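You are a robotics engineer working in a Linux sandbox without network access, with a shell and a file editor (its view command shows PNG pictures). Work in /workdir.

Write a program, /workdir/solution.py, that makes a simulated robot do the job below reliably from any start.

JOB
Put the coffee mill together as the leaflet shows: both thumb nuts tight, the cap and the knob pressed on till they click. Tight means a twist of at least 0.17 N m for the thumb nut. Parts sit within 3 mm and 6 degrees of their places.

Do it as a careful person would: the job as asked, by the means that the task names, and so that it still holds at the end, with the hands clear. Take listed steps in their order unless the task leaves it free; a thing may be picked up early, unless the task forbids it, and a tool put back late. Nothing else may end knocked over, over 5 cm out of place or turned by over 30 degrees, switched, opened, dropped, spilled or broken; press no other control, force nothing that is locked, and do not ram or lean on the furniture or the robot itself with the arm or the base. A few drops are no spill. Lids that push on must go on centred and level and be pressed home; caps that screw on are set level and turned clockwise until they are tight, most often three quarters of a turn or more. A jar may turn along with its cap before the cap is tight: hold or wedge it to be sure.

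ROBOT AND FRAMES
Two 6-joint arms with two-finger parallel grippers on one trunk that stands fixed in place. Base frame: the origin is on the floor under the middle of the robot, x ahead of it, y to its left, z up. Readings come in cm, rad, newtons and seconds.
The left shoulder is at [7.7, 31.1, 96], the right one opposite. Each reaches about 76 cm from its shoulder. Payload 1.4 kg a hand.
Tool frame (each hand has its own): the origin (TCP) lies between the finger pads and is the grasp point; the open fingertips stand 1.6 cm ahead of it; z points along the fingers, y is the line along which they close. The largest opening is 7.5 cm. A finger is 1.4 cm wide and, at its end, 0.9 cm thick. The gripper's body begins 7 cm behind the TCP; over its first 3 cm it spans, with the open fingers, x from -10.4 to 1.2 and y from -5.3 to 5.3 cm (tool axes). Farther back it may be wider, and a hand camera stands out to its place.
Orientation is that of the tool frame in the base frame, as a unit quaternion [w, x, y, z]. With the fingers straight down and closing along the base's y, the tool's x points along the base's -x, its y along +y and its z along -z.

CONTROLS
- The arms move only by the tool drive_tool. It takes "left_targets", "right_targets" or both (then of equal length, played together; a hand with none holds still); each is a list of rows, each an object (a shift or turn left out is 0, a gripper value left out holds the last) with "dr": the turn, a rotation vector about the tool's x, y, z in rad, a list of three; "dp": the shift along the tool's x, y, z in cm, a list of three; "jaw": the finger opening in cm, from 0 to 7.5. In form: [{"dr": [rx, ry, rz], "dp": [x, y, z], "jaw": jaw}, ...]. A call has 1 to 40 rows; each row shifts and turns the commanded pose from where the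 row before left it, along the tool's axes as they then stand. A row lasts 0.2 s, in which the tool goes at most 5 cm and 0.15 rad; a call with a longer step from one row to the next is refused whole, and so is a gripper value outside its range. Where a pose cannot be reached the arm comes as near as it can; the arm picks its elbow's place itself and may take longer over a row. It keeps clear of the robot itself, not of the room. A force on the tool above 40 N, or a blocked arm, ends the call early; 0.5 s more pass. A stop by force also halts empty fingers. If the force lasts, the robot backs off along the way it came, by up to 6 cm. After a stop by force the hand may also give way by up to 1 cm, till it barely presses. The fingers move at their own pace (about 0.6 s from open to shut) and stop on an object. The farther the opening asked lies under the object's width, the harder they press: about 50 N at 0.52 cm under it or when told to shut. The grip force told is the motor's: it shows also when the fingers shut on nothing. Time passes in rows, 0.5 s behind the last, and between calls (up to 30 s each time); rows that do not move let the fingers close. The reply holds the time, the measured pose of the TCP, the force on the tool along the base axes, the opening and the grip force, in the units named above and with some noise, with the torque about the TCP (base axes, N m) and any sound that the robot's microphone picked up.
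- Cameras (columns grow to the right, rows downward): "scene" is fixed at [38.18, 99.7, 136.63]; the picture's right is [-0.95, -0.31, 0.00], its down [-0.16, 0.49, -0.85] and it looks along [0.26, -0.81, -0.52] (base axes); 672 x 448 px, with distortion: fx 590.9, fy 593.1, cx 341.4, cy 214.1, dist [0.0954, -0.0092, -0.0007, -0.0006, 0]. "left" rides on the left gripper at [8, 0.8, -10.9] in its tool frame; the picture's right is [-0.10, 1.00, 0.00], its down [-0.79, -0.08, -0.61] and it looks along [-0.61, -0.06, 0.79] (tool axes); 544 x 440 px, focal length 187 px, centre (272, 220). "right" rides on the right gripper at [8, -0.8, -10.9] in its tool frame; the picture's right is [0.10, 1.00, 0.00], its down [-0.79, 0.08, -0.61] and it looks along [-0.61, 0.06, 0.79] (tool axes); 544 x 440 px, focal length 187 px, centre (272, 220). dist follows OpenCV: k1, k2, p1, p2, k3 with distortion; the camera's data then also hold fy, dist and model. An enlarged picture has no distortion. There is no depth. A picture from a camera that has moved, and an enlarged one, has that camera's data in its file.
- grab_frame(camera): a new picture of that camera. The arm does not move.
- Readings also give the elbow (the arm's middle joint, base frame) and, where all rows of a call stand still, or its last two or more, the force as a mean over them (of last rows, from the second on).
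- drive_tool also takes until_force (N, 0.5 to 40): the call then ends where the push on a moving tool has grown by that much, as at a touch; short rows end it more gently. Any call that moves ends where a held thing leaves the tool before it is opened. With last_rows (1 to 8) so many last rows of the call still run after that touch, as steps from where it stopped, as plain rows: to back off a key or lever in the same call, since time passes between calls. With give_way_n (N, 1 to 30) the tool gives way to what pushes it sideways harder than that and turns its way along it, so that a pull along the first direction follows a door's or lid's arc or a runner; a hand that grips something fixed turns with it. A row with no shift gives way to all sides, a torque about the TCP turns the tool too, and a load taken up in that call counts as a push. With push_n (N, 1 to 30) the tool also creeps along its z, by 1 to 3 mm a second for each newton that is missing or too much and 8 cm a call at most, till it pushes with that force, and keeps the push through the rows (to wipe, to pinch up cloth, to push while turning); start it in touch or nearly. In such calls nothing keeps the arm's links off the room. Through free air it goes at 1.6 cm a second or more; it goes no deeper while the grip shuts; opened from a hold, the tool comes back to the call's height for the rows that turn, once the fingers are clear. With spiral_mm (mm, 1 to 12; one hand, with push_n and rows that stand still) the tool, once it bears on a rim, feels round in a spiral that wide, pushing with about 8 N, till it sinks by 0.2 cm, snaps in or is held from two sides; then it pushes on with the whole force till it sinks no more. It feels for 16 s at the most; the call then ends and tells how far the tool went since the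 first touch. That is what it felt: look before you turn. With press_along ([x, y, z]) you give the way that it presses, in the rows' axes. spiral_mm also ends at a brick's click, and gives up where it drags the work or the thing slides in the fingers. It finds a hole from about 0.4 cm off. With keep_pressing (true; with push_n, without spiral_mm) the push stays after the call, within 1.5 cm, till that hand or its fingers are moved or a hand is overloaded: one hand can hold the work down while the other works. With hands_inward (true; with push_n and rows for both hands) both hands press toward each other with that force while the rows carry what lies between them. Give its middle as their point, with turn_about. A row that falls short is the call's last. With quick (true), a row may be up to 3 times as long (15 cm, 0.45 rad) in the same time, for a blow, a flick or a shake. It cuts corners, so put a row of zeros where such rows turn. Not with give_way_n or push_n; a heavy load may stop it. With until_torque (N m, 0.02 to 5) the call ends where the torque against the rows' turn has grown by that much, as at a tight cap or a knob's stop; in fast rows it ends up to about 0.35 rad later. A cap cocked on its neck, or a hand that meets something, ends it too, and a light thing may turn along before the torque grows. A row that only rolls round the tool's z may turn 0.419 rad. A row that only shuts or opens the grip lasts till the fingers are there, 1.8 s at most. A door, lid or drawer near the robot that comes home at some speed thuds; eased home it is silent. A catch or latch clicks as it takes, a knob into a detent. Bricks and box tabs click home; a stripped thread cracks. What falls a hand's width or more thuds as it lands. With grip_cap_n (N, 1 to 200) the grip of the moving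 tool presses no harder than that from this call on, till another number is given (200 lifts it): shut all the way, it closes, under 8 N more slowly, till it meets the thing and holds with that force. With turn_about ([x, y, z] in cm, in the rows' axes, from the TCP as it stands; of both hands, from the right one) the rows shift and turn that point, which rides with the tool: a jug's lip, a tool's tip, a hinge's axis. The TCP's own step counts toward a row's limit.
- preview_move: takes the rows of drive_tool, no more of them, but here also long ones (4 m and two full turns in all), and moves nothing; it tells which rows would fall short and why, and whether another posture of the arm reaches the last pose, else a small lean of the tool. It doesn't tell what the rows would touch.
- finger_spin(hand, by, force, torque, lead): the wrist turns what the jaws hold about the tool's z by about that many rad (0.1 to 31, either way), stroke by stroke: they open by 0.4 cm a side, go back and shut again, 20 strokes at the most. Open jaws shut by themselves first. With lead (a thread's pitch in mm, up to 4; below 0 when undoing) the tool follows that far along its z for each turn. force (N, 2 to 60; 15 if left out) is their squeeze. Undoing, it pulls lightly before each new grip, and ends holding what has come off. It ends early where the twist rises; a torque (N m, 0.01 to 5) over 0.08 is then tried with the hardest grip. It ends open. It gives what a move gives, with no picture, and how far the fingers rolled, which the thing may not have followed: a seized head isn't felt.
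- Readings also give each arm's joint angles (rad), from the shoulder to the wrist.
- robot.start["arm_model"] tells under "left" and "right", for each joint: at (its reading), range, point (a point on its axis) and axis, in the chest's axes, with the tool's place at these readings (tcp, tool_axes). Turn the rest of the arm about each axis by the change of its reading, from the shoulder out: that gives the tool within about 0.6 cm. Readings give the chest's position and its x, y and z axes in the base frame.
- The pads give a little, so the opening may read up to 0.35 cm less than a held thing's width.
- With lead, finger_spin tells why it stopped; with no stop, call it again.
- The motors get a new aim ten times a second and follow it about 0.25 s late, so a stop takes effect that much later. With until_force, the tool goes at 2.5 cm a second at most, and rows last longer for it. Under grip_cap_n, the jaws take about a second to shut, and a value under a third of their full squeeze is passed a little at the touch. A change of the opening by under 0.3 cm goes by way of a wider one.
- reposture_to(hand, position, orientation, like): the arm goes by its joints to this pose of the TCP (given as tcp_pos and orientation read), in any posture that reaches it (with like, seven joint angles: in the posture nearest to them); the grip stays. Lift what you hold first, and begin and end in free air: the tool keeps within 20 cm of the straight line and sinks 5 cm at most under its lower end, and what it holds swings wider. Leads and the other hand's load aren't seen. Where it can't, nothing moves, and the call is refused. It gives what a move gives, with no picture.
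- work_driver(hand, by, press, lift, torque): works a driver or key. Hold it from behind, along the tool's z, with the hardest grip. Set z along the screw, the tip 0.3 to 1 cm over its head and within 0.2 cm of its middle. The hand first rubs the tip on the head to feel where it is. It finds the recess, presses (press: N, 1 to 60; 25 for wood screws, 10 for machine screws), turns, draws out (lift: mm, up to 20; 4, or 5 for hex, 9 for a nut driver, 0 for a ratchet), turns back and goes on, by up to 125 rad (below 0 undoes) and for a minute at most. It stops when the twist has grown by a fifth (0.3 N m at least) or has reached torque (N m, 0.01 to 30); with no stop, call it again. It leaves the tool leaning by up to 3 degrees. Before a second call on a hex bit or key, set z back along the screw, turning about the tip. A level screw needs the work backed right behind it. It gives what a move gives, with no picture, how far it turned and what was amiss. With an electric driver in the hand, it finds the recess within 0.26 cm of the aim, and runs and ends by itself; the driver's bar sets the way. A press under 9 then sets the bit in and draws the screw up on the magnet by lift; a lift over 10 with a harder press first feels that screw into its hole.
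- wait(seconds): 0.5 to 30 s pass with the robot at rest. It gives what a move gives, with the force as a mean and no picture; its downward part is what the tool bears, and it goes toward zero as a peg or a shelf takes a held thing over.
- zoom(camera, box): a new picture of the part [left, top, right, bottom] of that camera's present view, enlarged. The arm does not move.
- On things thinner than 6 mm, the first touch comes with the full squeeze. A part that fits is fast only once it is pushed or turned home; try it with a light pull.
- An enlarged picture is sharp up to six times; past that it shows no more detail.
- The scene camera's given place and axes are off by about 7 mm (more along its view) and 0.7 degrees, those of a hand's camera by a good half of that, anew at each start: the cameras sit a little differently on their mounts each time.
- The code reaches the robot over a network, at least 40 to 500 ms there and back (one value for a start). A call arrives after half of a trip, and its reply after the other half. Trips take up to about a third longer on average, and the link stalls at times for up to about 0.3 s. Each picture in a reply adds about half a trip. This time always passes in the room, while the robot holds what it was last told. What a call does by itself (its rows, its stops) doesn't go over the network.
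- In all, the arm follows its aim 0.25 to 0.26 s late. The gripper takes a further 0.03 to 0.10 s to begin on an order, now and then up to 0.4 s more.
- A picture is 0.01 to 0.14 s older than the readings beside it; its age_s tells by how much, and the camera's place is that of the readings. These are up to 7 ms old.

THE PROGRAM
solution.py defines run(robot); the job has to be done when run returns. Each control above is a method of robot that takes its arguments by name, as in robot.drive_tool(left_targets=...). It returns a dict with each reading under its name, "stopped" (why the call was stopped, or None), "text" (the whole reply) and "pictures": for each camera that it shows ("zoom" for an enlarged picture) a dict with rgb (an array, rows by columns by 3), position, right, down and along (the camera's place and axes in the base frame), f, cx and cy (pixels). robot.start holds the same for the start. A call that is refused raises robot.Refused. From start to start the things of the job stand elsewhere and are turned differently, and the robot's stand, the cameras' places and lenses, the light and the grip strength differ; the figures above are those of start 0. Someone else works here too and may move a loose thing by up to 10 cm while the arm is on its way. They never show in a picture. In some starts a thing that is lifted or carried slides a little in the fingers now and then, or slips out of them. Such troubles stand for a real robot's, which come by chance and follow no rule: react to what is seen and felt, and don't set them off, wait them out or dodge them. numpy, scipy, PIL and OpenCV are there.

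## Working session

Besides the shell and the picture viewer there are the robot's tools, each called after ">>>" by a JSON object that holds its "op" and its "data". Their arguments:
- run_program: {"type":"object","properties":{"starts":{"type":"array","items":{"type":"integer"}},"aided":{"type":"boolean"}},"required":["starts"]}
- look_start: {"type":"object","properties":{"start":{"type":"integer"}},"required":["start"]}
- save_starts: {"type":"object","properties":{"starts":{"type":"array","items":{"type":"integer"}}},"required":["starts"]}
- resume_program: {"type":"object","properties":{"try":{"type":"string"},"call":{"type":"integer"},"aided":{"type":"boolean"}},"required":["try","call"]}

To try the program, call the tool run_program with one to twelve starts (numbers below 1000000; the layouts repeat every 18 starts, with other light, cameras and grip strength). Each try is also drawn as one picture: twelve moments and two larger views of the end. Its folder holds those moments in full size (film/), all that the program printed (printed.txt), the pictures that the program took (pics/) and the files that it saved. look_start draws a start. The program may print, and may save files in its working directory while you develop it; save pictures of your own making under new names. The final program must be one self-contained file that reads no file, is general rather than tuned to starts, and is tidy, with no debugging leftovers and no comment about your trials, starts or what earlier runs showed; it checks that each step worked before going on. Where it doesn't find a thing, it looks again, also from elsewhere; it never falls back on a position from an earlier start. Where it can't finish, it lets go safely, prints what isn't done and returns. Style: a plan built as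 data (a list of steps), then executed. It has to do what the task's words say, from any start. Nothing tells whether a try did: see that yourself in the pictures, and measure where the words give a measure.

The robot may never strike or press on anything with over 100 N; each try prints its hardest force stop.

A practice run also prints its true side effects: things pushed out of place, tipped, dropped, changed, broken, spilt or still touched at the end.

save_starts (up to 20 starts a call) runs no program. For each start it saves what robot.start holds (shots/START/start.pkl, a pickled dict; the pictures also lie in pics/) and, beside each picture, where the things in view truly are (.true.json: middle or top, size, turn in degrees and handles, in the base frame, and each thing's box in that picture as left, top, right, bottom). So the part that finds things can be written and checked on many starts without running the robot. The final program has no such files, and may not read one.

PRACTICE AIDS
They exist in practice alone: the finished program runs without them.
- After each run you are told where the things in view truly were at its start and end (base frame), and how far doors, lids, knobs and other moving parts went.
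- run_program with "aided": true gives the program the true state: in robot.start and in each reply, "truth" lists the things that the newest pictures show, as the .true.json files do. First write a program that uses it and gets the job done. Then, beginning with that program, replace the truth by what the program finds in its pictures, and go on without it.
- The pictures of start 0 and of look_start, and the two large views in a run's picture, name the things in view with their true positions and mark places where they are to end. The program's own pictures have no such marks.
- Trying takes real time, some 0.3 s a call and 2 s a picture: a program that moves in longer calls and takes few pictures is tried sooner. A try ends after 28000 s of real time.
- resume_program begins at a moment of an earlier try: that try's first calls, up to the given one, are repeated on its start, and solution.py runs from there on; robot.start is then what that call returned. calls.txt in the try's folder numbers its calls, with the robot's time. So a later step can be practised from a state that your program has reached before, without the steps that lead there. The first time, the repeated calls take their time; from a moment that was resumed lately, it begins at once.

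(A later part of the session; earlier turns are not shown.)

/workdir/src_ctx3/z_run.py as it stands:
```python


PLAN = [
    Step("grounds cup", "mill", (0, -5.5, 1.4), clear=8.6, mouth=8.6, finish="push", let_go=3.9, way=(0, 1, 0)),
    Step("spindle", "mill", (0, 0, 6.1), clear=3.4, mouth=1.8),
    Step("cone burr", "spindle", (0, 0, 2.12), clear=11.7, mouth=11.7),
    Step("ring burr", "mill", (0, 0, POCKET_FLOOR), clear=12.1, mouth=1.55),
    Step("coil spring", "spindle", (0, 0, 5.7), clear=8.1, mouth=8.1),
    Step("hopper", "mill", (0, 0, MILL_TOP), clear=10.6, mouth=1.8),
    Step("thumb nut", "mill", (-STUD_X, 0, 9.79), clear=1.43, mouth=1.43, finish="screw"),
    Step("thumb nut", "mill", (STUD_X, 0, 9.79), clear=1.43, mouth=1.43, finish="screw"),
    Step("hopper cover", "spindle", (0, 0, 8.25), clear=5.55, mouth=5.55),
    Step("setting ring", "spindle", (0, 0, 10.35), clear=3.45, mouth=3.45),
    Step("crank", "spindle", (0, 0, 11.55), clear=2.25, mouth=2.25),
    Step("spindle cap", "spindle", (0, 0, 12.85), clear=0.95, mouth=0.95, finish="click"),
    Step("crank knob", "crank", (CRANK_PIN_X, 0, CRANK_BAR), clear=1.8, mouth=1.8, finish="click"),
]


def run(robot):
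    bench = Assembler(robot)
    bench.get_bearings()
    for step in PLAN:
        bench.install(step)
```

```bash
cd /workdir; cat src/i_hands.py src/j_fit.py
```

```text
# ---------------------------------------------------------------- handling parts

GRIP_FORCE = 40


def carrying(arm, T):
    """The tool pose that has the held part at T."""
    return T @ inv(arm.held.T)


class Handler(Scout):
    """Picks parts up, keeps track of them in the fingers and puts them down."""

    def reach_for(self, arm, part, hold, jaw):
        """Brings the open fingers round a part, looking at it once more on the way."""
        self.travel(arm, shifted(backed(part.T @ hold, 4.5), 1.5 * UP), OPEN if not part.seat else jaw)
        self.orient(arm)
        if self.examine(arm, part, 0.6) < 0.5:
            self.parts.remove(part)
            raise Trouble(f"the {part.name} is not where it was")
        target = part.T @ hold
        arm.move(shifted(backed(target, 1.5), 0.5 * UP), jaw=jaw, step=2)
        arm.move(shifted(target, 0.1 * UP), step=0.7)
        arm.settle(target, 0.2, 0.13, 1.5, apply(arm.T, FINGER_CORNER))

    def grip(self, part, grasp):
        arm, kind = grasp.arm, part.kind
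        part.T = grasp.source
        jaw = min(kind.width + 2.6, OPEN)
        self.reach_for(arm, part, grasp.hold, jaw)
        if not -0.6 < arm.shut(GRIP_FORCE) - kind.width < 0.35:
            arm.open(jaw)
            self.withdraw(arm)
            raise Trouble(f"the fingers did not get hold of the {kind.name}")
        part.attach(arm.tool)
        arm.held = part
        part.T = shifted(part.T, (0, -apply(part.T, kind.grip)[1], 0))

    def pick(self, part, grasp, lift):
        self.grip(part, grasp)
        grasp.arm.move(shifted(grasp.arm.T, lift), step=1.2)
        self.inspect(grasp.arm)

    @staticmethod
    def in_hand(part, slide):
        """What is known of a held part: the pads centre it and keep it parallel, but it may slide and swing between them."""
        about = part.T @ pose(part.kind.grip)
        to_tool = np.kron(np.eye(2), part.T[:3, :3])
        to_tool[:3, 3:] = np.cross(np.eye(3), about[:3, 3] - part.T[:3, 3]).T @ part.T[:3, :3]
        return part.T, to_tool.T @ spread([slide, 0.06, slide], [2, 10 * slide, 2]) @ to_tool

    def inspect(self, arm):
        """Finds from an enlarged picture how the part sits in the fingers."""
        part, first = arm.held, arm.held.T
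        picture = arm.picture(apply(part.world, part.shape.middle), part.shape.reach + 0.8)
        down = unit(-arm.T[2, :3] * (1, 0, 1))
        ahead, grip = np.cross((0, 1, 0), down), apply(first, part.kind.grip)

        def attempt():
            moved = part.T is not first
            fit = Fit([(picture, part)], {part: self.in_hand(part, 0.25)}, self.screens, 0.35)
            return fit.match(part) - 0.03 * moved, fit

        slides = [0 * down, 0.45 * down, 0.9 * down, 0.6 * ahead, -0.6 * ahead]
        starts = [shifted(turned(first, (0, swing * DEG, 0), grip), slide) for slide in slides for swing in (0, 12, -12)]
        return best_of(part, [first] + starts[1:], attempt)[0]

    def release(self, arm):
        part, arm.held = arm.held, None
        arm.relax()
        part.attach(None)
        arm.follow([arm.T], min(part.kind.width + 1.2, OPEN), free=False)
        self.withdraw(arm)

    @staticmethod
    def withdraw(arm):
        arm.move(backed(arm.T, 1.5), step=0.8, free=False)
        arm.move(shifted(backed(arm.T, 2.5), UP))
        arm.open()

    def put_down(self, arm, T):
        self.travel(arm, carrying(arm, shifted(T, 2.5 * UP)))
        self.orient(arm)
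        self.inspect(arm)
        arm.move(carrying(arm, shifted(T, 0.4 * UP)), step=1)
        arm.settle(carrying(arm, shifted(T, 0.4 * UP)), 0.5, 0.3, 1.5, arm.held.place)
        arm.follow([carrying(arm, shifted(T, 0.15 * UP)), carrying(arm, T)], free=False, push=-(1.5 + arm.held.kind.weight) * UP)
        part = arm.held
        self.release(arm)
        part.T = pose(self.on_floor(part.place)[0], yaw_of(part.T))
        self.orient(arm)
        self.examine(arm, part, 0.5)

    def set_aside(self, arm):
        """Puts the held part down wherever there is room for it and for the hand."""
        part = arm.held
        for spot, turn in itertools.product(self.free_spots(part), range(0, 360, 30)):
            T, obstacles = pose(spot, turn * DEG), self.obstacles(part)
            if self.comfort(arm, [carrying(arm, T)], part.kind.width + 2, obstacles) > 0 and \
                    self.room(part.kind.skin, [shifted(T, 0.2 * UP)], obstacles).min() > 0.15:
                return self.put_down(arm, T)
        raise Trouble(f"there is no room to put the {part.name} down")

    def fetch(self, kind, goal, way_out):
        """Gets a part into a hand that can also take it to a goal, by way of a nearer spot if need be."""
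        part = self.find(kind)
        lift = UP * (3.0 if kind.name == "spindle" else 2.0)
        sources = {arm: self.ways_to_hold(arm, part, part.T, lift) for arm in self.arms}
        goals = {arm: self.ways_to_hold(arm, part, goal, way_out) for arm in self.arms}
        grasps = [grasp for arm in self.arms if (grasp := self.best_grasp(arm, kind, sources[arm], goals[arm]))]
        if not grasps:
            first, second = self.relay(part, sources, goals, lift)
            self.pick(part, first, lift)
            self.put_down(first.arm, first.goal)
            grasps = [self.best_grasp(second, kind, self.ways_to_hold(second, part, part.T, lift), goals[second])]
        grasp = max(grasps, key=lambda grasp: grasp.score)
        self.pick(part, grasp, lift)
        return grasp.arm

    def relay(self, part, sources, goals, lift):
        """A grasp that moves the part to a spot from which an arm can take it on, and that arm."""
        kind = part.kind
        for spot in self.free_spots(part)[:8]:
            for turn in (0, 45, 90, 135) if kind.period > 90 else (0,):
                T = pose(spot, yaw_of(part.T) + turn * DEG)
                if self.room(kind.skin, [shifted(T, 0.2 * UP)], self.obstacles(part)).min() < 0.15:
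                    continue
                ways = {arm: self.ways_to_hold(arm, part, T, lift) for arm in self.arms}
                for first, second in itertools.product(self.arms, repeat=2):
                    grasp = self.best_grasp(first, kind, sources[first], ways[first])
                    if grasp and self.best_grasp(second, kind, ways[second], goals[second]):
                        return grasp, second
        raise Trouble(f"no hand can take the {kind.name} to its place")


# ---------------------------------------------------------------- putting the mill together

@dataclass(frozen=True)
class Seat:
    """Where a part belongs. Distances are in cm along the way in, counted back from the seat."""

    part: str
    guide: str          # the thing in whose frame the position is given
    position: tuple
    clear: float        # from here on the part touches nothing
    mouth: float        # here the close fit begins
    loose: float = 0.0  # it slides as far as here, and has to be pushed, pressed or screwed on the rest of the way
    way: tuple = (0, 0, -1)
    nose: tuple = (0, 0, 0)     # the point of the part that goes in first


class Fitter(Handler):
    """Takes parts to their seats."""

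    def mounted(self, name):
        return next(body for body in self.solids if body.name == name)

    def guide(self, seat):
        return self.mounted(seat.guide)

    def part_in(self, seat):
        return next((part for part in self.parts if part.seat is seat), None)

    def way(self, seat):
        return self.guide(seat).world[:3, :3] @ seat.way

    def at(self, seat, distance, like=None):
        """The part's pose at a distance from its seat; of those that look the same, the one turned most like a pose."""
        T = self.guide(seat).world @ pose(np.subtract(seat.position, np.multiply(distance, seat.way)))
        if like is None:
            return T
        turn, period = yaw_of(inv(T) @ like), KINDS[seat.part].period * DEG
        return T @ pose(turn=turn - wrap(turn, period) if period else turn)

    def distance(self, part, seat):
        return float((self.at(seat, 0)[:3, 3] - part.place) @ self.way(seat))

    def measure(self, part, seat, pictures, starts, prior, width):
        """Fits a part, the thing that it goes on and both hands to pictures, from the best of several first poses."""
        guide = self.guide(seat)
        marks = [part, self.mill] + [body for body in self.parts
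                                     if body is not part and guide is not self.mill and guide in (body, body.parent)]
        priors = {hand.tool: hand.prior() for hand in self.arms}
        if guide is not self.mill:
            priors[guide] = guide.T, spread(0.05, [1, 1, 3])

        def attempt():
            fit = Fit(list(itertools.product(pictures, marks)), {**priors, part: prior()}, self.screens, width)
            return fit.match(part), fit

        match, fit = best_of(part, starts, attempt, list(priors))
        for hand in self.arms:
            hand.learn(fit)
        return match

    def sight(self, arm, seat):
        """Measures with both cameras where the held part is, and the thing that it goes on."""
        part = arm.held
        point = apply(part.world, seat.nose) + self.way(seat) * np.clip(self.distance(part, seat) - seat.mouth - 1, -1, 1)
        radius = max(3.2, 1.1 * part.shape.reach * (part.name != "spindle"))
        if part.name == "crank":
            point = apply(part.world, part.shape.middle)
        pictures = [arm.picture()] + [hand.picture(point, radius + 1.5 * (hand is not arm)) for hand in self.arms]
        if self.measure(part, seat, pictures, part.kind.swung(part.T), lambda: self.in_hand(part, 0.15), 0.45) < 0.3:
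            raise Trouble(f"the {part.name} is not to be made out in the fingers")

    def straighten(self):
        """Takes the spindle to stand upright in its bearing, as it does when a hand leads it there."""
        spindle = self.mounted("spindle")
        spindle.T = pose(spindle.T[:3, 3] * UP, yaw_of(spindle.T))

    def present(self, arm, seat):
        """Carries the held part to just before the mouth of its seat."""
        part, obstacles = arm.held, self.obstacles(arm.held)
        like = max(part.kind.twins(self.at(seat, 0)), key=lambda T: self.comfort(
            arm, [carrying(arm, self.at(seat, d, T)) for d in (seat.loose, seat.clear + 2)], part.kind.width + 2, obstacles))

        def tool(distance):
            return carrying(arm, self.at(seat, distance, like))

        def nose():
            return apply(part.world, seat.nose)

        self.make_way(arm, [tool(seat.loose)])
        self.travel(arm, tool(seat.clear + 2))
        self.watch(arm.other, [tool(seat.loose)])
        self.orient(arm)
        self.inspect(arm)
        self.sight(arm, seat)
        arm.settle(tool(seat.clear + 1.6), 0.2, 0.5, 1.5, nose(), self.way(seat))
        if seat.clear > seat.mouth:
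            arm.move(tool(seat.mouth + 3), step=1.5)
            arm.settle(tool(seat.mouth + 2.5), 0.15, 0.5, 1.0, nose(), self.way(seat))
        arm.move(tool(seat.mouth + 0.75), step=0.6)

    def insert(self, arm, seat):
        """Lines the held part up and slides it in. Where it catches, it draws back a little and lines it up anew."""
        part, like = arm.held, arm.held.world
        for attempt in range(7):
            self.sight(arm, seat)
            if part.seat and seat.guide == "spindle":
                self.straighten()
            way = self.way(seat)
            aside = 0.08 * (attempt > 1) * rot(way * 2.5 * attempt) @ self.mill.T[:3, 0]

            def tool(distance):
                return shifted(carrying(arm, self.at(seat, distance, like)), aside)

            if not part.seat and abs(way[2]) > 0.5:
                arm.dip(tool(seat.mouth), apply(part.world, seat.nose), way)
            elif not part.seat:
                arm.settle(tool(seat.mouth + 0.4), 0.07, 0.25, 1.0, apply(part.world, seat.nose), way)
            left = seat.loose + self.feed(arm, tool(seat.loose), way, part.kind.weight * abs(way[2]) + 2.5)
            part.seat = seat if left < max(seat.mouth - 0.9, seat.loose + 0.3) else None
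            if left < seat.loose + 0.3 or (attempt > 1 and left < seat.mouth - 1.5 and seat.guide == "spindle"):
                return
            arm.move(tool(left + 0.5 if part.seat else seat.mouth + 0.7), step=0.5, free=False)
        raise Trouble(f"the {part.name} does not go in")

    @staticmethod
    def feed(arm, home, way, force):
        """Moves the tool leg by leg to a pose, pushing lightly where it is held up and at the end; tells what is left."""
        def left():
            return float((home[:3, 3] - arm.T[:3, 3]) @ way)

        arm.brace(shifted(arm.T, way))
        leg = 0.8
        while left() > 0.35:
            before = left()
            goal, leg = max(0.15, before - leg), 1.2
            arm.move(shifted(home, -goal * way), step=0.45, free=False)
            if left() > goal + 0.45 or left() > before - 0.1:
                before, across = left(), unit(np.cross(way, (1, 0.3, 0.2)))
                circle = [0.15 * rot(way * k * math.pi / 4) @ across for k in range(8)] + [np.zeros(3)]
                arm.follow([shifted(home, shift - before * way) for shift in circle], free=False, push=force * way)
                if left() > before - 0.25:
                    return left()
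        arm.follow([shifted(home, -0.5 * left() * way)] * 2, free=False, push=force * way)
        return left()

    def locate(self, arm, part, seat, far):
        """Looks along the way into a seat, out to a distance, for a part that no hand holds; tells if it is there."""
        way, shape, like = self.way(seat), part.shape, part.world
        middle = apply(self.at(seat, far / 2, like), shape.middle)
        self.orient(arm)
        pictures = [hand.picture(middle, shape.reach + far / 2 + 0.5) for hand in self.arms]
        distances = np.arange(0, far, 0.08)
        part.T = self.at(seat, far / 2, like)
        outlines = [outline for picture in pictures if len(outline := Outline(picture, part, self.screens)) > 10]
        scores = sum(len(outline) * outline.scores(np.outer(far / 2 - distances, way), 0.1) for outline in outlines)
        starts = [T for distance in {0.0, seat.loose, distances[np.argmax(scores)]} for T in part.kind.swung(self.at(seat, distance, like))]
        return self.measure(part, seat, [arm.picture()] + pictures, starts, lambda: (part.T, spread(0.15, 3)), 0.35) > 0.45

    def take_hold(self, part, seat):
        """Grips a part that is already on its way into its seat."""
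        ways = {arm: self.ways_to_hold(arm, part, part.T, self.way(seat) * (self.distance(part, seat) - seat.loose))
                for arm in self.arms}
        grasps = [grasp for arm in self.arms if (grasp := self.best_grasp(arm, part.kind, ways[arm], ways[arm]))]
        if not grasps:
            raise Trouble(f"no hand can get at the {part.name}")
        grasp = max(grasps, key=lambda grasp: grasp.score)
        self.grip(part, grasp)
        return grasp.arm

    def bring(self, seat):
        """Slides a part into a seat, from wherever it is, and tells the arm that holds it."""
        arm = next((arm for arm in self.arms if arm.held), None)
        if arm is None and self.part_in(seat):
            arm = self.take_hold(self.part_in(seat), seat)
        elif arm is None:
            arm = self.fetch(KINDS[seat.part], self.at(seat, seat.loose), -self.way(seat) * (seat.clear - seat.loose + 2))
        if not arm.held.seat:
            self.present(arm, seat)
        self.insert(arm, seat)
        return arm

    def within(self, part, seat, distance):
        return self.distance(part, seat) < 1.2 * distance + 0.33

    def confirm(self, arm, part, seat, distance):
        """Checks that a part which has been let go is within a distance of its seat, from elsewhere if need be."""
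        first = part.world
        far = float(np.clip(self.distance(part, seat), seat.loose, seat.clear)) + 0.6
        for again, hand in enumerate((arm, arm, arm.other)):
            part.T = first
            if again:
                self.watch(hand, [])
            if self.locate(hand, part, seat, seat.clear if again == 2 else far):
                break
        else:
            self.parts.remove(part)
            raise Trouble(f"the {part.name} is not to be seen in its place")
        part.seat = seat
        if not self.within(part, seat, distance):
            raise Trouble(f"the {part.name} is {self.distance(part, seat) - distance:.1f} cm short of its place")
```

```bash
cd /workdir; cat src/k_steps.py src/z_run.py
```

```text
# ---------------------------------------------------------------- the kinds of step

PITCH = 0.08            # of the studs' thread
TURNING_JAW = 3.15      # the opening with which the fingers swing back round a nut
TIGHT = 0.17            # N m
TWIST_OF_JOINTS = 0.07  # what the joints' friction adds to the twist that is read


class Assembler(Fitter):
    """Each public method is a kind of step. It checks its work, and may be called again after trouble."""

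    def fit(self, seat):
        """Puts a part on as far as it slides."""
        part = self.part_in(seat)
        if not part or any(arm.held for arm in self.arms) or not self.within(part, seat, seat.loose):
            arm = self.bring(seat)
            part = arm.held
            if part.name == "crank":
                self.square_up(arm, seat)
            self.release(arm)
            self.confirm(arm, part, seat, seat.loose)
        if part.name == "spindle":
            part.T = self.at(seat, 0) @ pose(turn=wrap(yaw_of(inv(self.at(seat, 0)) @ part.T), math.pi / 2))
        if not seat.loose:
            part.attach(self.guide(seat))

    def push_home(self, seat):
        """Pushes the grounds cup in by its knob, with shut fingers."""
        self.fit(seat)
        part, way = self.part_in(seat), self.way(seat)
        home = finger_pose(FINGER_NOSE, apply(self.at(seat, 0), (0, -2.67, 1.6)), yaw_of(self.at(seat, 0)) + math.pi / 2, 44 * DEG)
        out = self.distance(part, seat)
        arm = max(self.arms, key=lambda hand: self.comfort(hand, [home, shifted(home, -way * (out + 2))], 0.4, []))
        self.travel(arm, shifted(home, -way * (out + 2)), 0.4)
        self.orient(arm)
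        arm.settle(shifted(home, -way * (out + 1)), 0.2, 0.4, 2, arm.T[:3, 3], way)
        part.T = self.at(seat, self.feed(arm, home, way, 5))
        arm.move(shifted(arm.T, -3 * way + 3 * UP), jaw=OPEN)
        self.confirm(arm, part, seat, 0)
        part.attach(self.mill)

    def press_on(self, seat):
        """Puts a part on its pin and presses harder and harder till it clicks."""
        part = self.part_in(seat)
        if not (part and part.clicked):
            arm = self.bring(seat)
            part, start = arm.held, arm.T
            for force in range(6, 25, 3):
                arm.follow([start] * 2, free=False, push=-force * UP)
                LOG('press', force, self.distance(part, seat), G(gap_between(start, arm.T, part.place)), arm.force)
                if part.clicked or self.distance(part, seat) < -1.2:
                    break
            arm.relax()
            if not part.clicked:
                raise Trouble(f"the {part.name} did not click")
        for arm in self.arms:
            if arm.held:
                self.square_up(arm, seat)
                self.release(arm)
        self.confirm(self.nearest_arm(part), part, seat, 0)
        part.attach(self.guide(seat))

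    def nearest_arm(self, part):
        return min(self.arms, key=lambda arm: norm(arm.T[:3, 3] - part.place))

    def square_up(self, arm, seat):
        """Leads the spindle, by the part in hand, till it stands upright and the crank points along the mill."""
        spindle, crank = self.mounted("spindle"), self.mounted("crank")
        for _ in range(3):
            self.sight(arm, seat)
            error = wrap(yaw_of(self.mill.T) - yaw_of(crank.world)) * (seat.part != "spindle cap")
            aside = apply(self.mill.T, UP * 18) - apply(spindle.world, UP * 12)
            aside[2] = 0
            LOG('square', error / DEG, aside)
            if abs(error) < 1.5 * DEG and norm(aside) < 0.16:
                return
            arm.move(shifted(turned(arm.T, error * UP, apply(spindle.world, UP * 12)), aside), step=0.4, free=False)
            self.straighten()
            spindle.T = spindle.T @ pose(turn=error)

    def tighten(self, seat):
        """Runs a nut down with a light grip, stroke by stroke, then turns it with a firm one till it is tight."""
        self.fit(seat)
        nut = self.part_in(seat)
        strokes = [(arm, tilt, *self.stroke(arm, nut, tilt, TURNING_JAW)) for arm in self.arms for tilt in (45, 52, 60)]
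        arm, tilt, high, low = max(strokes, key=lambda s: min(s[2] - s[3], 106 * DEG) - 0.3 * s[1] * DEG)
        spare = max(0.0, high - low - 94 * DEG) / 2
        high, low, hold = high - spare, low + spare, nut.kind.hold(0, tilt)
        LOG('stroke', arm.side, tilt, high / DEG, low / DEG)

        def tool(heading):
            return pose(self.at(seat, self.distance(nut, seat))[:3, 3], heading) @ hold

        def swing(end, rate=0.14, **options):
            start = heading_of(arm.T)
            headings = start + (end - start) * eased(int(abs(end - start) / rate) + 1)
            arm.follow([tool(heading) for heading in headings], free=False, **options)

        def run_down(count):
            for _ in range(count):
                swing(high, jaw=TURNING_JAW, jaw_first=True)
                try:
                    swing(low, jaw=0, jaw_first=True, grip_cap_n=12, push=-1.5 * UP)
                except Slipped:
                    return True
                nut.T = shifted(nut.T, -UP * PITCH * (high - low) / (2 * math.pi))
                LOG('  run', round(arm.twist(nut.place), 2), arm.jaw, arm.force, G(gap_between(tool(low), arm.T, nut.place))[:3])
                if arm.twist(nut.place) > 0.15:
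                    return True
            return False

        def pull_tight():
            swing(high, jaw=TURNING_JAW, jaw_first=True)
            arm.shut(36)
            twists = []
            for heading in np.arange(high - 6 * DEG, low, -6 * DEG):
                try:
                    swing(heading, 0.04)
                except Slipped:
                    LOG('slipped')
                twists.append(arm.twist(nut.place) - TWIST_OF_JOINTS)
                if sum(twist > TIGHT for twist in twists) > 4 or twists[-1] > 0.5:
                    break
            LOG('  firm', np.array(twists))
            return sum(twist > TIGHT for twist in twists) > 1

        middle = (high + low) / 2
        self.make_way(arm, [tool(high), tool(middle), tool(low)])
        nut.T = pose(nut.place, middle)
        self.reach_for(arm, nut, hold, TURNING_JAW)
        for _ in range(16):
            count = int(np.clip((self.distance(nut, seat) - 0.05) / PITCH * 2 * math.pi / (high - low), 2, 8))
            stiff = run_down(count)
            self.gauge(arm, nut, seat)
            if (stiff or self.distance(nut, seat) < 0.06) and pull_tight() and self.distance(nut, seat) < 0.16 and pull_tight():
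                break
        else:
            raise Trouble("the thumb nut does not get tight")
        arm.relax()
        swing(middle, jaw=TURNING_JAW, jaw_first=True)
        self.withdraw(arm)
        self.confirm(arm, nut, seat, 0)
        nut.attach(self.mill)

    def gauge(self, arm, nut, seat):
        """Measures how high the nut between the fingers is, and where the hand is."""
        pictures = arm.picture(), arm.picture(nut.place + UP, 3.2)
        nut.T = self.at(seat, self.distance(nut, seat))
        priors = {arm.tool: arm.prior(), nut: (nut.T, spread([0.02, 0.02, 0.1], 0.5))}
        fit = Fit(list(itertools.product(pictures, (self.mill, nut))), priors, self.screens, 0.45)
        arm.learn(fit)
        LOG('gauge', self.distance(nut, seat), fit.match(nut))

    def recover(self, seat, trouble):
        """After trouble, gets the hands into a state from which the step can be tried again."""
        if "other arm" in str(trouble):
            self.berth += 2
        for arm in self.arms:
            part = arm.held
            if part and (isinstance(trouble, Slipped) or arm.jaw < part.kind.width - 0.6):
                self.release(arm)
                if norm((part.place - self.at(seat, 0)[:3, 3])[:2]) < 2 or part.seat:
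                    self.confirm(arm, part, seat, seat.clear)
                else:
                    self.parts.remove(part)
            elif not part and arm.jaw < OPEN - 0.3:
                arm.open(min(arm.jaw + 0.8, OPEN))
                self.withdraw(arm)

    def stand_down(self):
        """Lets go of anything that is still held, where it is safe, and takes the hands clear."""
        for arm in self.arms:
            with contextlib.suppress(Trouble):
                if arm.held and arm.held.seat:
                    self.release(arm)
                elif arm.held:
                    self.set_aside(arm)
            with contextlib.suppress(Trouble):
                self.rest(arm)


# ---------------------------------------------------------------- the plan

ATTEMPTS = 5


def build_plan():
    """The leaflet's pictures in their order, as (kind of step, seat)."""
    cup = Seat("grounds cup", "mill", (0, -5.5, 1.46), clear=8.6, mouth=8.6, loose=4.0, way=(0, 1, 0), nose=(0, 8.6, 1.8))
    nuts = [Seat("thumb nut", "mill", (x, 0, 9.85), clear=1.37, mouth=1.37, loose=0.62) for x in (-STUD_X, STUD_X)]
    return [
        ("fit", cup),
        ("push_home", cup),
        ("fit", Seat("spindle", "mill", (0, 0, 6.1), clear=3.4, mouth=1.8)),
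        ("fit", Seat("cone burr", "spindle", (0, 0, 2.12), clear=11.7, mouth=11.7)),
        ("fit", Seat("ring burr", "mill", (0, 0, POCKET_FLOOR), clear=12.1, mouth=1.55)),
        ("fit", Seat("coil spring", "spindle", (0, 0, 5.7), clear=8.1, mouth=8.1)),
        ("fit", Seat("hopper", "mill", (0, 0, MILL_TOP), clear=10.6, mouth=1.8)),
        *[(action, nut) for nut in nuts for action in ("fit", "tighten")],
        ("fit", Seat("hopper cover", "spindle", (0, 0, 8.25), clear=5.55, mouth=5.55)),
        ("fit", Seat("setting ring", "spindle", (0, 0, 10.35), clear=3.45, mouth=3.45)),
        ("fit", Seat("crank", "spindle", (0, 0, 11.55), clear=2.25, mouth=2.25)),
        ("press_on", Seat("spindle cap", "spindle", (0, 0, 12.85), clear=0.95, mouth=0.95, loose=0.25)),
        ("press_on", Seat("crank knob", "crank", (CRANK_PIN_X, 0, CRANK_BAR), clear=1.8, mouth=1.8, loose=0.25)),
    ]


def execute(bench, plan):
    """Does the steps in their order, each in a few attempts at most; tells those that are not done."""
    for number, (action, seat) in enumerate(plan):
        for _ in range(ATTEMPTS):
            try:
                getattr(bench, action)(seat)
                break
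            except Trouble as trouble:
                print(f"{action} {seat.part}: {trouble}")
                with contextlib.suppress(Trouble):
                    bench.recover(seat, trouble)
        else:
            return plan[number:]
    return []


def run(robot):
    bench, plan = Assembler(robot), build_plan()
    try:
        bench.get_bearings()
        plan = execute(bench, plan)
    except Trouble as trouble:
        print(trouble)
    bench.stand_down()
    print("Not done: " + ", ".join(f"{action} {seat.part}" for action, seat in plan) if plan else "The mill is put together.")
```

```bash
cd /workdir; cat src/f_bench.py src/g_room.py src/h_scout.py src/e_search.py
```

```text
# ---------------------------------------------------------------- what is known about the work bench

GOOD_MATCH, FAIR_MATCH = 0.68, 0.55
COLOUR_TOLERANCE = 0.45


class Part(Body):
    def __init__(self, kind, T):
        super().__init__(kind.name, kind.shape, T)
        self.kind = kind
        self.seat = None    # the seat that it is in, or on its way into
        self.clicked = False


class Bench:
    """The mill, the trays and the parts, as the hand cameras have seen them."""

    def __init__(self, robot):
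        self.left, self.right = self.arms = Arm(robot, "left"), Arm(robot, "right")
        self.left.other, self.right.other = self.right, self.left
        self.mill, self.trays, self.parts, self.stands = None, [], [], []

    @property
    def solids(self):
        return [self.mill] * bool(self.mill) + self.parts + self.stands

    @property
    def screens(self):
        """Everything that may hide something from a camera."""
        return self.solids + [body for arm in self.arms for body in (arm.fingers, arm.palm)]

    def on_floor(self, spots):
        """The spots moved up or down on to the tray or table beneath them."""
        spots = np.array(spots, float).reshape(-1, 3)
        spots[:, 2] = TABLE
        for tray in self.trays:
            spots[(np.abs(apply(inv(tray.world), spots)) < TRAY.high)[:, :2].all(1), 2] += TRAY_FLOOR
        return spots

    def beside_mill(self, arm):
        return self.mill.place + (0, math.copysign(27, arm.base[1]), 0)

    def place_camera(self, arm):
        """Finds from the sight of its own fingers where a camera sits on its hand."""
        picture, nominal = arm.picture(apply(arm.T, (0, 0, -1.0)), 4.6), arm.camera.T
        shifts = np.vstack([level_grid(UP * z, 1.2, 0.15) for z in np.arange(-1.6, 1.7, 0.2)])
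        scores = Outline(picture, arm.fingers, [arm.palm], 120).scores(shifts @ arm.T[:3, :3].T, 0.1)
        arm.camera.T = shifted(nominal, -shifts[np.argmax(scores)])
        fit = Fit([(picture, arm.fingers)], {arm.camera: (nominal, spread([0.4, 0.4, 0.6], 0.3))}, [arm.palm])
        if fit.match(arm.fingers) < FAIR_MATCH:
            arm.camera.T = nominal
            raise Trouble(f"the {arm.side} camera does not make out its fingers")

    def find_mill(self, arm):
        """Searches the whole view for the mill. The first sight of it fixes the frame for both arms."""
        picture, prior, screens = arm.picture(), arm.prior(), [arm.fingers, arm.palm]
        spots = level_grid((arm.base[0] + 48, 0, TABLE), 36, 0.6)
        spots = spots[picture.inside(picture.project(spots), 30) & (np.abs(spots[:, 0] - arm.base[0] - 48) < 22)]
        probe = Body("mill", MILL)

        def attempt():
            priors = {arm.tool: prior, probe: (probe.T, spread([5, 5, 0.01], [0.01, 0.01, 10]))}
            for width in (1.6, 0.5):
                fit = Fit([(picture, probe)], priors, screens, width)
            return fit.match(probe), fit

        if best_of(probe, search(picture, MILL, spots, yaws(-90, 110, 8), 0.7, screens, 8), attempt, [arm.tool])[0] < 0.62:
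            arm.tool.T = prior[0]
            raise Trouble("the mill is not to be seen")
        self.mill = self.mill or Body("mill", MILL, pose(probe.place, yaw_of(probe.T)))
        arm.tool.T = self.mill.T @ inv(probe.T) @ arm.T
        arm.learn(Fit([(picture, self.mill), (arm.picture(self.mill.place + 5 * UP, 10), self.mill)], {arm.tool: prior}, screens))

    def orient(self, arm):
        """Takes a picture and learns from the mill and the trays in it where the hand truly is."""
        picture, prior = arm.picture(), arm.prior()
        marks, doubt = [self.mill] + self.trays, np.linalg.inv(prior[1])
        width = float(np.clip(2 * math.sqrt(doubt[:3, :3].trace() + 400 * doubt[3:, 3:].trace()), 0.5, 2.0))
        rng, best = np.random.default_rng(0), None
        for attempt in range(12):
            arm.tool.T = prior[0] @ from_twist(bool(attempt) * 1.5 * rng.multivariate_normal(np.zeros(6), doubt))
            for band in [width + 0.1 * attempt] + [0.4] * (width > 0.9 or attempt > 0):
                fit = Fit([(picture, mark) for mark in marks], {arm.tool: prior}, self.screens, band)
            worst = min([fit.match(mark) for mark in marks if sum(map(len, fit.support.get(mark, []))) > 100], default=1)
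            score = fit.match(*marks) - max(0.0, FAIR_MATCH - worst)
            if best is None or score > best[0]:
                best = score, fit, arm.T
            if score > GOOD_MATCH:
                break
        score, fit, arm.tool.T = best
        if score < 0.5:
            arm.tool.T = prior[0]
            raise Trouble(f"the {arm.side} camera does not make out the mill and the trays")
        arm.learn(fit)
        return picture

    def find_tray(self, arm):
        """Searches the arm's side of the mill for a tray."""
        picture = self.orient(arm)
        spots = level_grid(self.beside_mill(arm), 12, 0.5)
        spots = spots[picture.inside(picture.project(spots), 80)]
        tray = Body("tray", TRAY)

        def attempt():
            for width in (1.2, 0.4):
                fit = Fit([(picture, tray), (picture, self.mill)],
                          {arm.tool: arm.prior(), tray: (tray.T, spread([2, 2, 0.01], [0.01, 0.01, 5]))}, self.screens, width)
            arm.tool.T = arm.prior()[0]
            return fit.match(tray), fit

        if best_of(tray, search(picture, TRAY, spots, yaws(-90, 70, 2.5), 0.5, self.screens, 5), attempt)[0] < 0.62:
            raise Trouble(f"no tray is to be seen on the {arm.side}")
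        tray.T = pose((*tray.place[:2], TABLE), yaw_of(tray.T))
        self.trays.append(tray)
        return tray

    def fit_standing(self, part, picture, width):
        """Fits a part that stands upright; tells how well its edges and its colour agree."""
        information = spread([0.6, 0.6, width / 6], [0.1, 0.1, 10 if part.kind.period else 0.01])
        fit = Fit([(picture, part)], {part: (part.T, information)}, self.screens, width)
        return fit.match(part) - max(0.0, colour_gap(picture, part, self.screens) - COLOUR_TOLERANCE), fit

    def find_part(self, arm, kind, picture, middle, radius):
        """Searches round a place for an upright part not yet known, and checks it in an enlarged picture."""
        shape = kind.shape
        slack = 0.3 if kind.period > 90 else 0.17
        spots = self.on_floor(level_grid(middle, radius, 1.3 * slack))
        if kind.name == "crank":
            spots = np.vstack([spots, spots + UP])
        uv = picture.project(spots + UP * shape.middle[2])
        keep = picture.inside(uv, 5)
        keep &= kind.colour_gap(hues(picture.smooth[tuple(np.clip(uv, 0, picture.size - 1).astype(int).T[::-1])])) < 1.5 * COLOUR_TOLERANCE
        keep &= picture.near_edge(uv, 0.6 * min(shape.high - shape.low) * picture.f / norm(middle - picture.camera.place))
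        for body in self.solids:
            keep &= body.shape.distance(apply(inv(body.world), spots + 0.3 * UP)) > 0.5
        step = min(kind.period, 1.6 * slack / shape.reach / DEG) if kind.period else 1
        turns = yaws(0, kind.period, step) if kind.name not in ("spindle", "cone burr") and kind.period else [np.eye(3)]
        candidates = [Part(kind, T) for T in search(picture, shape, spots[keep], turns, slack, self.screens)]
        scores = [self.fit_standing(part, picture, 2 * slack)[0] for part in candidates]
        for score, part in sorted(zip(scores, candidates), key=lambda entry: -entry[0])[:3]:
            if score > 0.5 and self.examine(arm, part) > FAIR_MATCH:
                self.add(part)
                return part
        return None

    def add(self, part):
        """Notes a part, and with the first sight of the spindle or the crank what it rests on."""
        self.parts.append(part)
        shape = {"spindle": SPINDLE_STAND, "crank": CRANK_RESTS}.get(part.name)
        if shape and not any(stand.shape is shape for stand in self.stands):
            self.stands.append(Body("stand", shape, part.T))

    def examine(self, arm, part, width=0.3):
        """Fits a standing part to an enlarged picture of it."""
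        shape = part.shape
        picture = arm.picture(apply(part.world, shape.middle), shape.reach + 0.6)
        first, angles = part.T, (0, 30, -30) if part.name in ("spindle", "cone burr") else (0,)
        score, _ = best_of(part, [first @ pose(turn=angle * DEG) for angle in angles], lambda: self.fit_standing(part, picture, width))
        part.T = min(part.kind.twins(part.T), key=lambda twin: abs(wrap(yaw_of(twin) - yaw_of(first))))
        return score


# ---------------------------------------------------------------- keeping clear of things

@functools.lru_cache(maxsize=None)
def hand_points(jaw):
    """Points on the outside of a hand, with the straight lines that span the hollow front edges of its fingers."""
    spans = [np.linspace((-0.65, side * (jaw / 2 + 0.2), 1.6), (-10.4, side * (jaw / 2 + 1), -5.7), 20) for side in (1, -1)]
    return np.vstack([hand_shape(jaw).skin(0.5), HAND_BULK.skin(1.3), *spans])


def backed(tool, distance):
    return tool @ pose((0, 0, -distance))


def between(a, b, spacing):
    count = int(size_of(gap_between(a, b)) / spacing) + 1
    return [blend(a, b, (k + 1) / count) for k in range(count)]


def shortest_path(nodes, linked):
    """The poses that lead from the first node to the second one in few and short legs, or None."""
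    length = np.array([[size_of(gap_between(a, b)) for b in nodes] for a in nodes])
    heap, reached = [(0.0, 0.0, [0])], set()
    while heap:
        _, cost, path = heapq.heappop(heap)
        last = path[-1]
        if last in reached or (len(path) > 1 and not linked(nodes[path[-2]], nodes[last])):
            continue
        if last == 1:
            return [nodes[k] for k in path[1:]]
        reached.add(last)
        for k in set(range(len(nodes))) - reached:
            total = cost + length[last, k] + 4
            heapq.heappush(heap, (total + length[k, 1] + 4 * (k != 1), total, path + [k]))
    return None


@dataclass
class Grasp:
    """A way to take a part from one pose to another."""

    arm: Arm
    score: float
    hold: np.ndarray    # the tool in the part's frame
    source: np.ndarray  # the part's poses, of all that look the same
    goal: np.ndarray


class Planner(Bench):
    """Chooses grasps and ways for the hands."""

    berth = 8.0     # the room that the arms keep between them

    def obstacles(self, *skipped):
        walls = [Body("tray", TRAY_WALLS, tray.T) for tray in self.trays] + [Body("robot", ROBOT_BODY)]
        return [body for body in self.solids + walls if body not in skipped]

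    @staticmethod
    def room(points, poses, obstacles):
        """For the table and each obstacle, and for each pose, how far the points stay from it, up to 3 cm."""
        cloud = np.stack([apply(T, points) for T in poses])
        low, high = cloud.min(1), cloud.max(1)
        room = np.full((len(obstacles) + 1, len(poses)), 3.0)
        room[-1] = np.minimum(low[:, 2] - TABLE, 3)
        for row, body in zip(room, obstacles):
            corners = apply(body.world, list(itertools.product(*zip(body.shape.low, body.shape.high))))
            near, far, back = corners.min(0) - 3, corners.max(0) + 3, inv(body.world)
            for k in np.flatnonzero((high > near).all(1) & (low < far).all(1)):
                close = cloud[k][((cloud[k] > near) & (cloud[k] < far)).all(1)]
                row[k] = body.shape.distance(apply(back, close)).min(initial=3.0)
        return room

    def comfort(self, arm, poses, jaw, obstacles):
        """How well the arm can work at all of these tool poses; -inf if it cannot."""
        aside = wrap(heading_of(poses[0]) - arm.azimuth(poses[0][:3, 3]))
        q, ease = None, 0.45
        for T in poses:
            q = arm.joints_for(T, q) if abs(aside) < 85 * DEG else None
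            if q is None:
                return -math.inf
            ease = min(ease, arm.linkage.ease(q))
        room = self.room(hand_points(round(min(jaw, OPEN), 1)), poses, obstacles).min(1)
        if room.min() < 0.1 or ease < 0.08:
            return -math.inf
        return 3 * ease - 0.4 * aside ** 2 - (np.maximum(1.2 - room, 0) ** 2).sum()

    def ways_to_hold(self, arm, part, T, lift):
        """For each way of holding a part that is at T and comes or goes by lift: the comfort and the best pose like T."""
        kind, obstacles, ways = part.kind, self.obstacles(part), {}
        for heading, tilt in itertools.product(kind.headings, kind.tilts):
            hold = kind.hold(heading, tilt)
            options = [(self.comfort(arm, [twin @ hold, shifted(twin @ hold, lift), backed(twin @ hold, 4)], kind.width + 2, obstacles),
                        twin) for twin in kind.twins(T)]
            best = max(options, key=lambda option: option[0])
            if best[0] > -math.inf:
                ways[heading, tilt] = best
        return ways

    def stroke(self, arm, part, tilt, jaw):
        """The widest range of headings, from high to low, through which a hand can swing round a part."""
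        hold, obstacles, middle = part.kind.hold(0, tilt), self.obstacles(part), arm.azimuth(part.place)
        best, run, q = [], [], None
        for heading in middle + np.arange(88, -89, -4) * DEG:
            tool = pose(part.place, heading) @ hold
            q = arm.joints_for(tool, q)
            steady = q is not None and arm.linkage.ease(q) > 0.15 and q[2] > ELBOW_STEADY
            fits = steady and self.room(hand_points(jaw), [tool], obstacles).min() > 0.45
            run = run + [heading] if fits else []
            best = max(best, run, key=len)
        return (best[0], best[-1]) if best else (middle, middle)

    @staticmethod
    def best_grasp(arm, kind, sources, goals):
        grasps = [Grasp(arm, sources[way][0] + goals[way][0] - 3 * ((way[1] - 33) * DEG) ** 2, kind.hold(*way),
                        sources[way][1], goals[way][1]) for way in sources if way in goals]
        return max(grasps, key=lambda grasp: grasp.score, default=None)

    def free_spots(self, part):
        """Places on the trays with room for the part and a hand, those that suit both arms first."""
        spots = np.vstack([apply(tray.T, level_grid(UP * TRAY_FLOOR, 15, 1.5)) for tray in self.trays])
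        size = min(part.shape.reach, 4.0)
        room = np.min([body.shape.distance(apply(inv(body.world), spots)) - 3 for body in self.solids if body is not part], axis=0)
        inner = np.max([(TRAY.high - np.abs(apply(inv(tray.T), spots)))[:, :2].min(1) - 1.5 for tray in self.trays], axis=0)
        spots = spots[np.minimum(room, inner) > size]
        far = np.max([np.linalg.norm((spots - arm.base)[:, :2], axis=1) for arm in self.arms], axis=0)
        chosen = []
        for spot in spots[np.argsort(far)]:
            if all(norm(spot - other) > 3.5 for other in chosen):
                chosen.append(spot)
        return chosen

    def route(self, arm, goal, jaw):
        """Waypoints that take the hand and its load to the goal, with more room the farther they are from both ends."""
        points, other = hand_points(round(jaw, 1)), arm.other
        if arm.held:
            points = np.vstack([points, apply(arm.held.T, arm.held.kind.skin)])
        obstacles = self.obstacles(arm.held) + [other.fingers, Body("hand", HAND_BULK, other.T)]
        apart = min(arm.gap_to_other(arm.q) - 0.5, self.berth - 2)
        ends = [(T[:3, 3], self.room(points, [T], obstacles).min()) for T in (arm.T, goal)]

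        def passable(poses, growth):
            places = np.array([T[:3, 3] for T in poses])
            wanted = np.min([room - 0.1 + growth * np.linalg.norm(places - end, axis=1) for end, room in ends], axis=0)
            if (self.room(points, poses, obstacles).min(0) < np.minimum(wanted, 1.3 + 4 * growth)).any():
                return False
            q = None
            return all((q := arm.joints_for(T, q)) is not None and arm.gap_to_other(q) > apart for T in poses[::-3])

        stops = [shifted(T, rise * UP + pull * unit((arm.base - T[:3, 3]) * [1, 1, 0]))
                 for T in (arm.T, goal) for rise in (0, 4, 9, 15, 22) for pull in (0, 7, 15) if rise or pull]
        stops += [backed(T, back) for T in (arm.T, goal) for back in (5, 10)]
        for growth in (0.3, 0.1, 0.0):
            nodes = [arm.T, goal] + [T for T in stops if passable([T], growth)]
            path = shortest_path(nodes, lambda a, b: passable(between(a, b, 1.5), growth))
            if path:
                return path
        raise Trouble(f"the {arm.side} hand finds no free way")

    def make_way(self, arm, poses):
        """Rests the other hand if it is near where this one is to go."""
        joints = [arm.joints_for(T) for T in poses]
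        if any(q is not None and arm.gap_to_other(q) < self.berth for q in joints):
            self.rest(arm.other)

    def travel(self, arm, goal, jaw=None):
        self.make_way(arm, between(arm.T, goal, 8))
        arm.move(*self.route(arm, goal, max(arm.jaw, jaw or 0)), jaw=jaw)

    @staticmethod
    def viewpoint(arm, middle, heading, distance, height, tilt):
        """The tool pose that has the camera at a level distance from a place and a height over the table."""
        eye = np.r_[middle[:2] - distance * np.array([math.cos(heading), math.sin(heading)]), TABLE + height]
        return finger_pose(arm.camera.T[:3, 3], eye, heading, tilt * DEG)

    def rest(self, arm):
        """Takes a hand out of the way, to its own side."""
        goal = tool_pose((30, 1.4 * arm.base[1], 100), 0, 20 * DEG)
        if size_of(gap_between(arm.T, goal)) > 4:
            arm.move(*self.route(arm, goal, arm.jaw))

    def watch(self, arm, work):
        """Puts a hand where its camera sees the top of the mill from the side, clear of the other hand's work poses."""
        side, middle = np.sign(arm.base[1]), self.mill.place
        busy = [q for T in [arm.other.T] + work if (q := arm.other.joints_for(T)) is not None]
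        for aside, distance in itertools.product((25, 15, 5, -5, -15, -25), (35, 41, 47)):
            goal = self.viewpoint(arm, middle, arm.azimuth(middle) - side * aside * DEG, distance, 27, 40)
            if self.comfort(arm, [goal], OPEN, self.obstacles()) > -1 and \
                    all(arm.gap_to_other(arm.joints_for(goal), q) > self.berth + 1 for q in busy):
                if size_of(gap_between(arm.T, goal)) > 4:
                    arm.move(*self.route(arm, goal, OPEN), jaw=OPEN)
                    self.orient(arm)
                    arm.learn(Fit([(arm.picture(middle + 6 * UP, 10), self.mill)], {arm.tool: arm.prior()}, self.screens))
                return
        self.rest(arm)


# ---------------------------------------------------------------- looking round

class Scout(Planner):
    """Takes the cameras to where they can find things."""

    def get_bearings(self):
        """Finds the cameras on the hands, then the mill and a tray on each side of it."""
        for arm in self.arms:
            side = np.sign(arm.base[1])
            views = [tool_pose((x, side * y, 101), -side * heading * DEG, tilt * DEG)
                     for x, y, heading, tilt in ((36, 22, 15, 25), (32, 26, 30, 32), (33, 15, 0, 32), (38, 32, 45, 25))]
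            self.try_views(arm, views, lambda: (self.place_camera(arm), self.find_mill(arm)))
        for arm in self.arms:
            middle = self.beside_mill(arm)
            views = [self.viewpoint(arm, middle, arm.azimuth(middle) + aside * DEG, distance, 32, 30)
                     for aside, distance in ((0, 30), (25, 32), (-25, 32), (0, 24))]
            self.try_views(arm, views, lambda: self.find_tray(arm))
            self.look_over(arm, self.trays[-1].place, 0)

    def try_views(self, arm, views, action):
        for attempt, view in enumerate(views, 1):
            try:
                self.travel(arm, view, OPEN)
                return action()
            except Trouble:
                if attempt == len(views):
                    raise

    def missing(self):
        return [kind for kind in KINDS.values() for _ in range(kind.count - sum(part.kind is kind for part in self.parts))]

    def look_over(self, arm, middle, aside):
        """Searches the bench round a place for the parts whose places are not known."""
        view = self.viewpoint(arm, middle, arm.azimuth(middle) + aside * DEG, 28, 31, 30)
        if size_of(gap_between(arm.T, view)) > 6:
            self.travel(arm, view, OPEN)
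        self.orient(arm)
        picture = arm.picture(middle + 3 * UP, 17)
        for kind in self.missing():
            self.find_part(arm, kind, picture, middle, 17)

    def find(self, kind):
        """A loose part of the kind, looked for from more and more places if none is known."""
        places = [(arm, tray.place, aside) for aside in (0, 25, -25) for arm, tray in zip(self.arms, self.trays)]
        places += [(arm, self.mill.place + (ahead, math.copysign(out, arm.base[1]), 0), 0)
                   for ahead, out in ((-10, 8), (-8, 40), (10, 12)) for arm in self.arms]
        for arm, middle, aside in places + [(None, None, None)]:
            part = next((part for part in self.parts if part.kind is kind and not part.seat), None)
            if part:
                return part
            if arm is None:
                raise Trouble(f"the {kind.name} is nowhere to be seen")
            try:
                self.look_over(arm, middle, aside)
            except Trouble:
                continue


# ---------------------------------------------------------------- finding things in a picture

def level_grid(middle, radius, step):
    a = np.arange(-radius, radius + 1e-6, step)
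    return np.stack(np.meshgrid(a, a, [0.0]), -1).reshape(-1, 3) + middle


def hues(colours):
    return np.log((colours[..., [0, 2]] + 4) / (colours[..., 1:2] + 4))


def search(picture, shape, spots, turns, slack, others=(), keep=6):
    """The poses, among all spots and turns, at which the shape's edges find most support; the best first."""
    probe, found = Body("probe", shape), []
    cells = np.unique(np.floor((spots - spots.min(0)) / 14), axis=0, return_inverse=True)[1].ravel() if len(spots) else []
    for cell in set(cells):
        group = spots[cells == cell]
        middle = group[np.argmin(np.linalg.norm(group - group.mean(0), axis=1))]
        for turn in turns:
            probe.T = pose(middle - turn @ shape.middle * [1, 1, 0], turn)
            outline = Outline(picture, probe, others, 70)
            if len(outline) > 12:
                scores = outline.scores(group - middle, slack)
                for _ in range(3):
                    best = np.argmax(scores)
                    found.append((scores[best], shifted(probe.T, group[best] - middle)))
                    scores[np.linalg.norm(group - group[best], axis=1) < 3 * slack] = 0
    chosen = []
    for _, T in sorted(found, key=lambda entry: -entry[0]):
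        if len(chosen) < keep and all(size_of(gap_between(T, other), shape.reach) > 4 * slack for other in chosen):
            chosen.append(T)
    return chosen


def yaws(middle, span, step):
    """Turns about the vertical, in degrees."""
    return [rot(UP * angle * DEG) for angle in np.arange(middle - span / 2, middle + span / 2, step)]


def colour_gap(picture, part, others):
    """How far the colour seen on a part is from that of its kind."""
    points = apply(part.world, part.kind.skin)
    for other in [part] + [o for o in others if o is not part]:
        back = inv(other.world)
        points = points[~other.shape.hides(apply(back, picture.camera.place), apply(back, points))]
    uv = picture.project(points)
    uv = uv[picture.inside(uv)]
    if len(uv) < 5:
        return math.inf
    return part.kind.colour_gap(np.median(hues(picture.read(picture.smooth, uv[None])[0]), axis=0))
```

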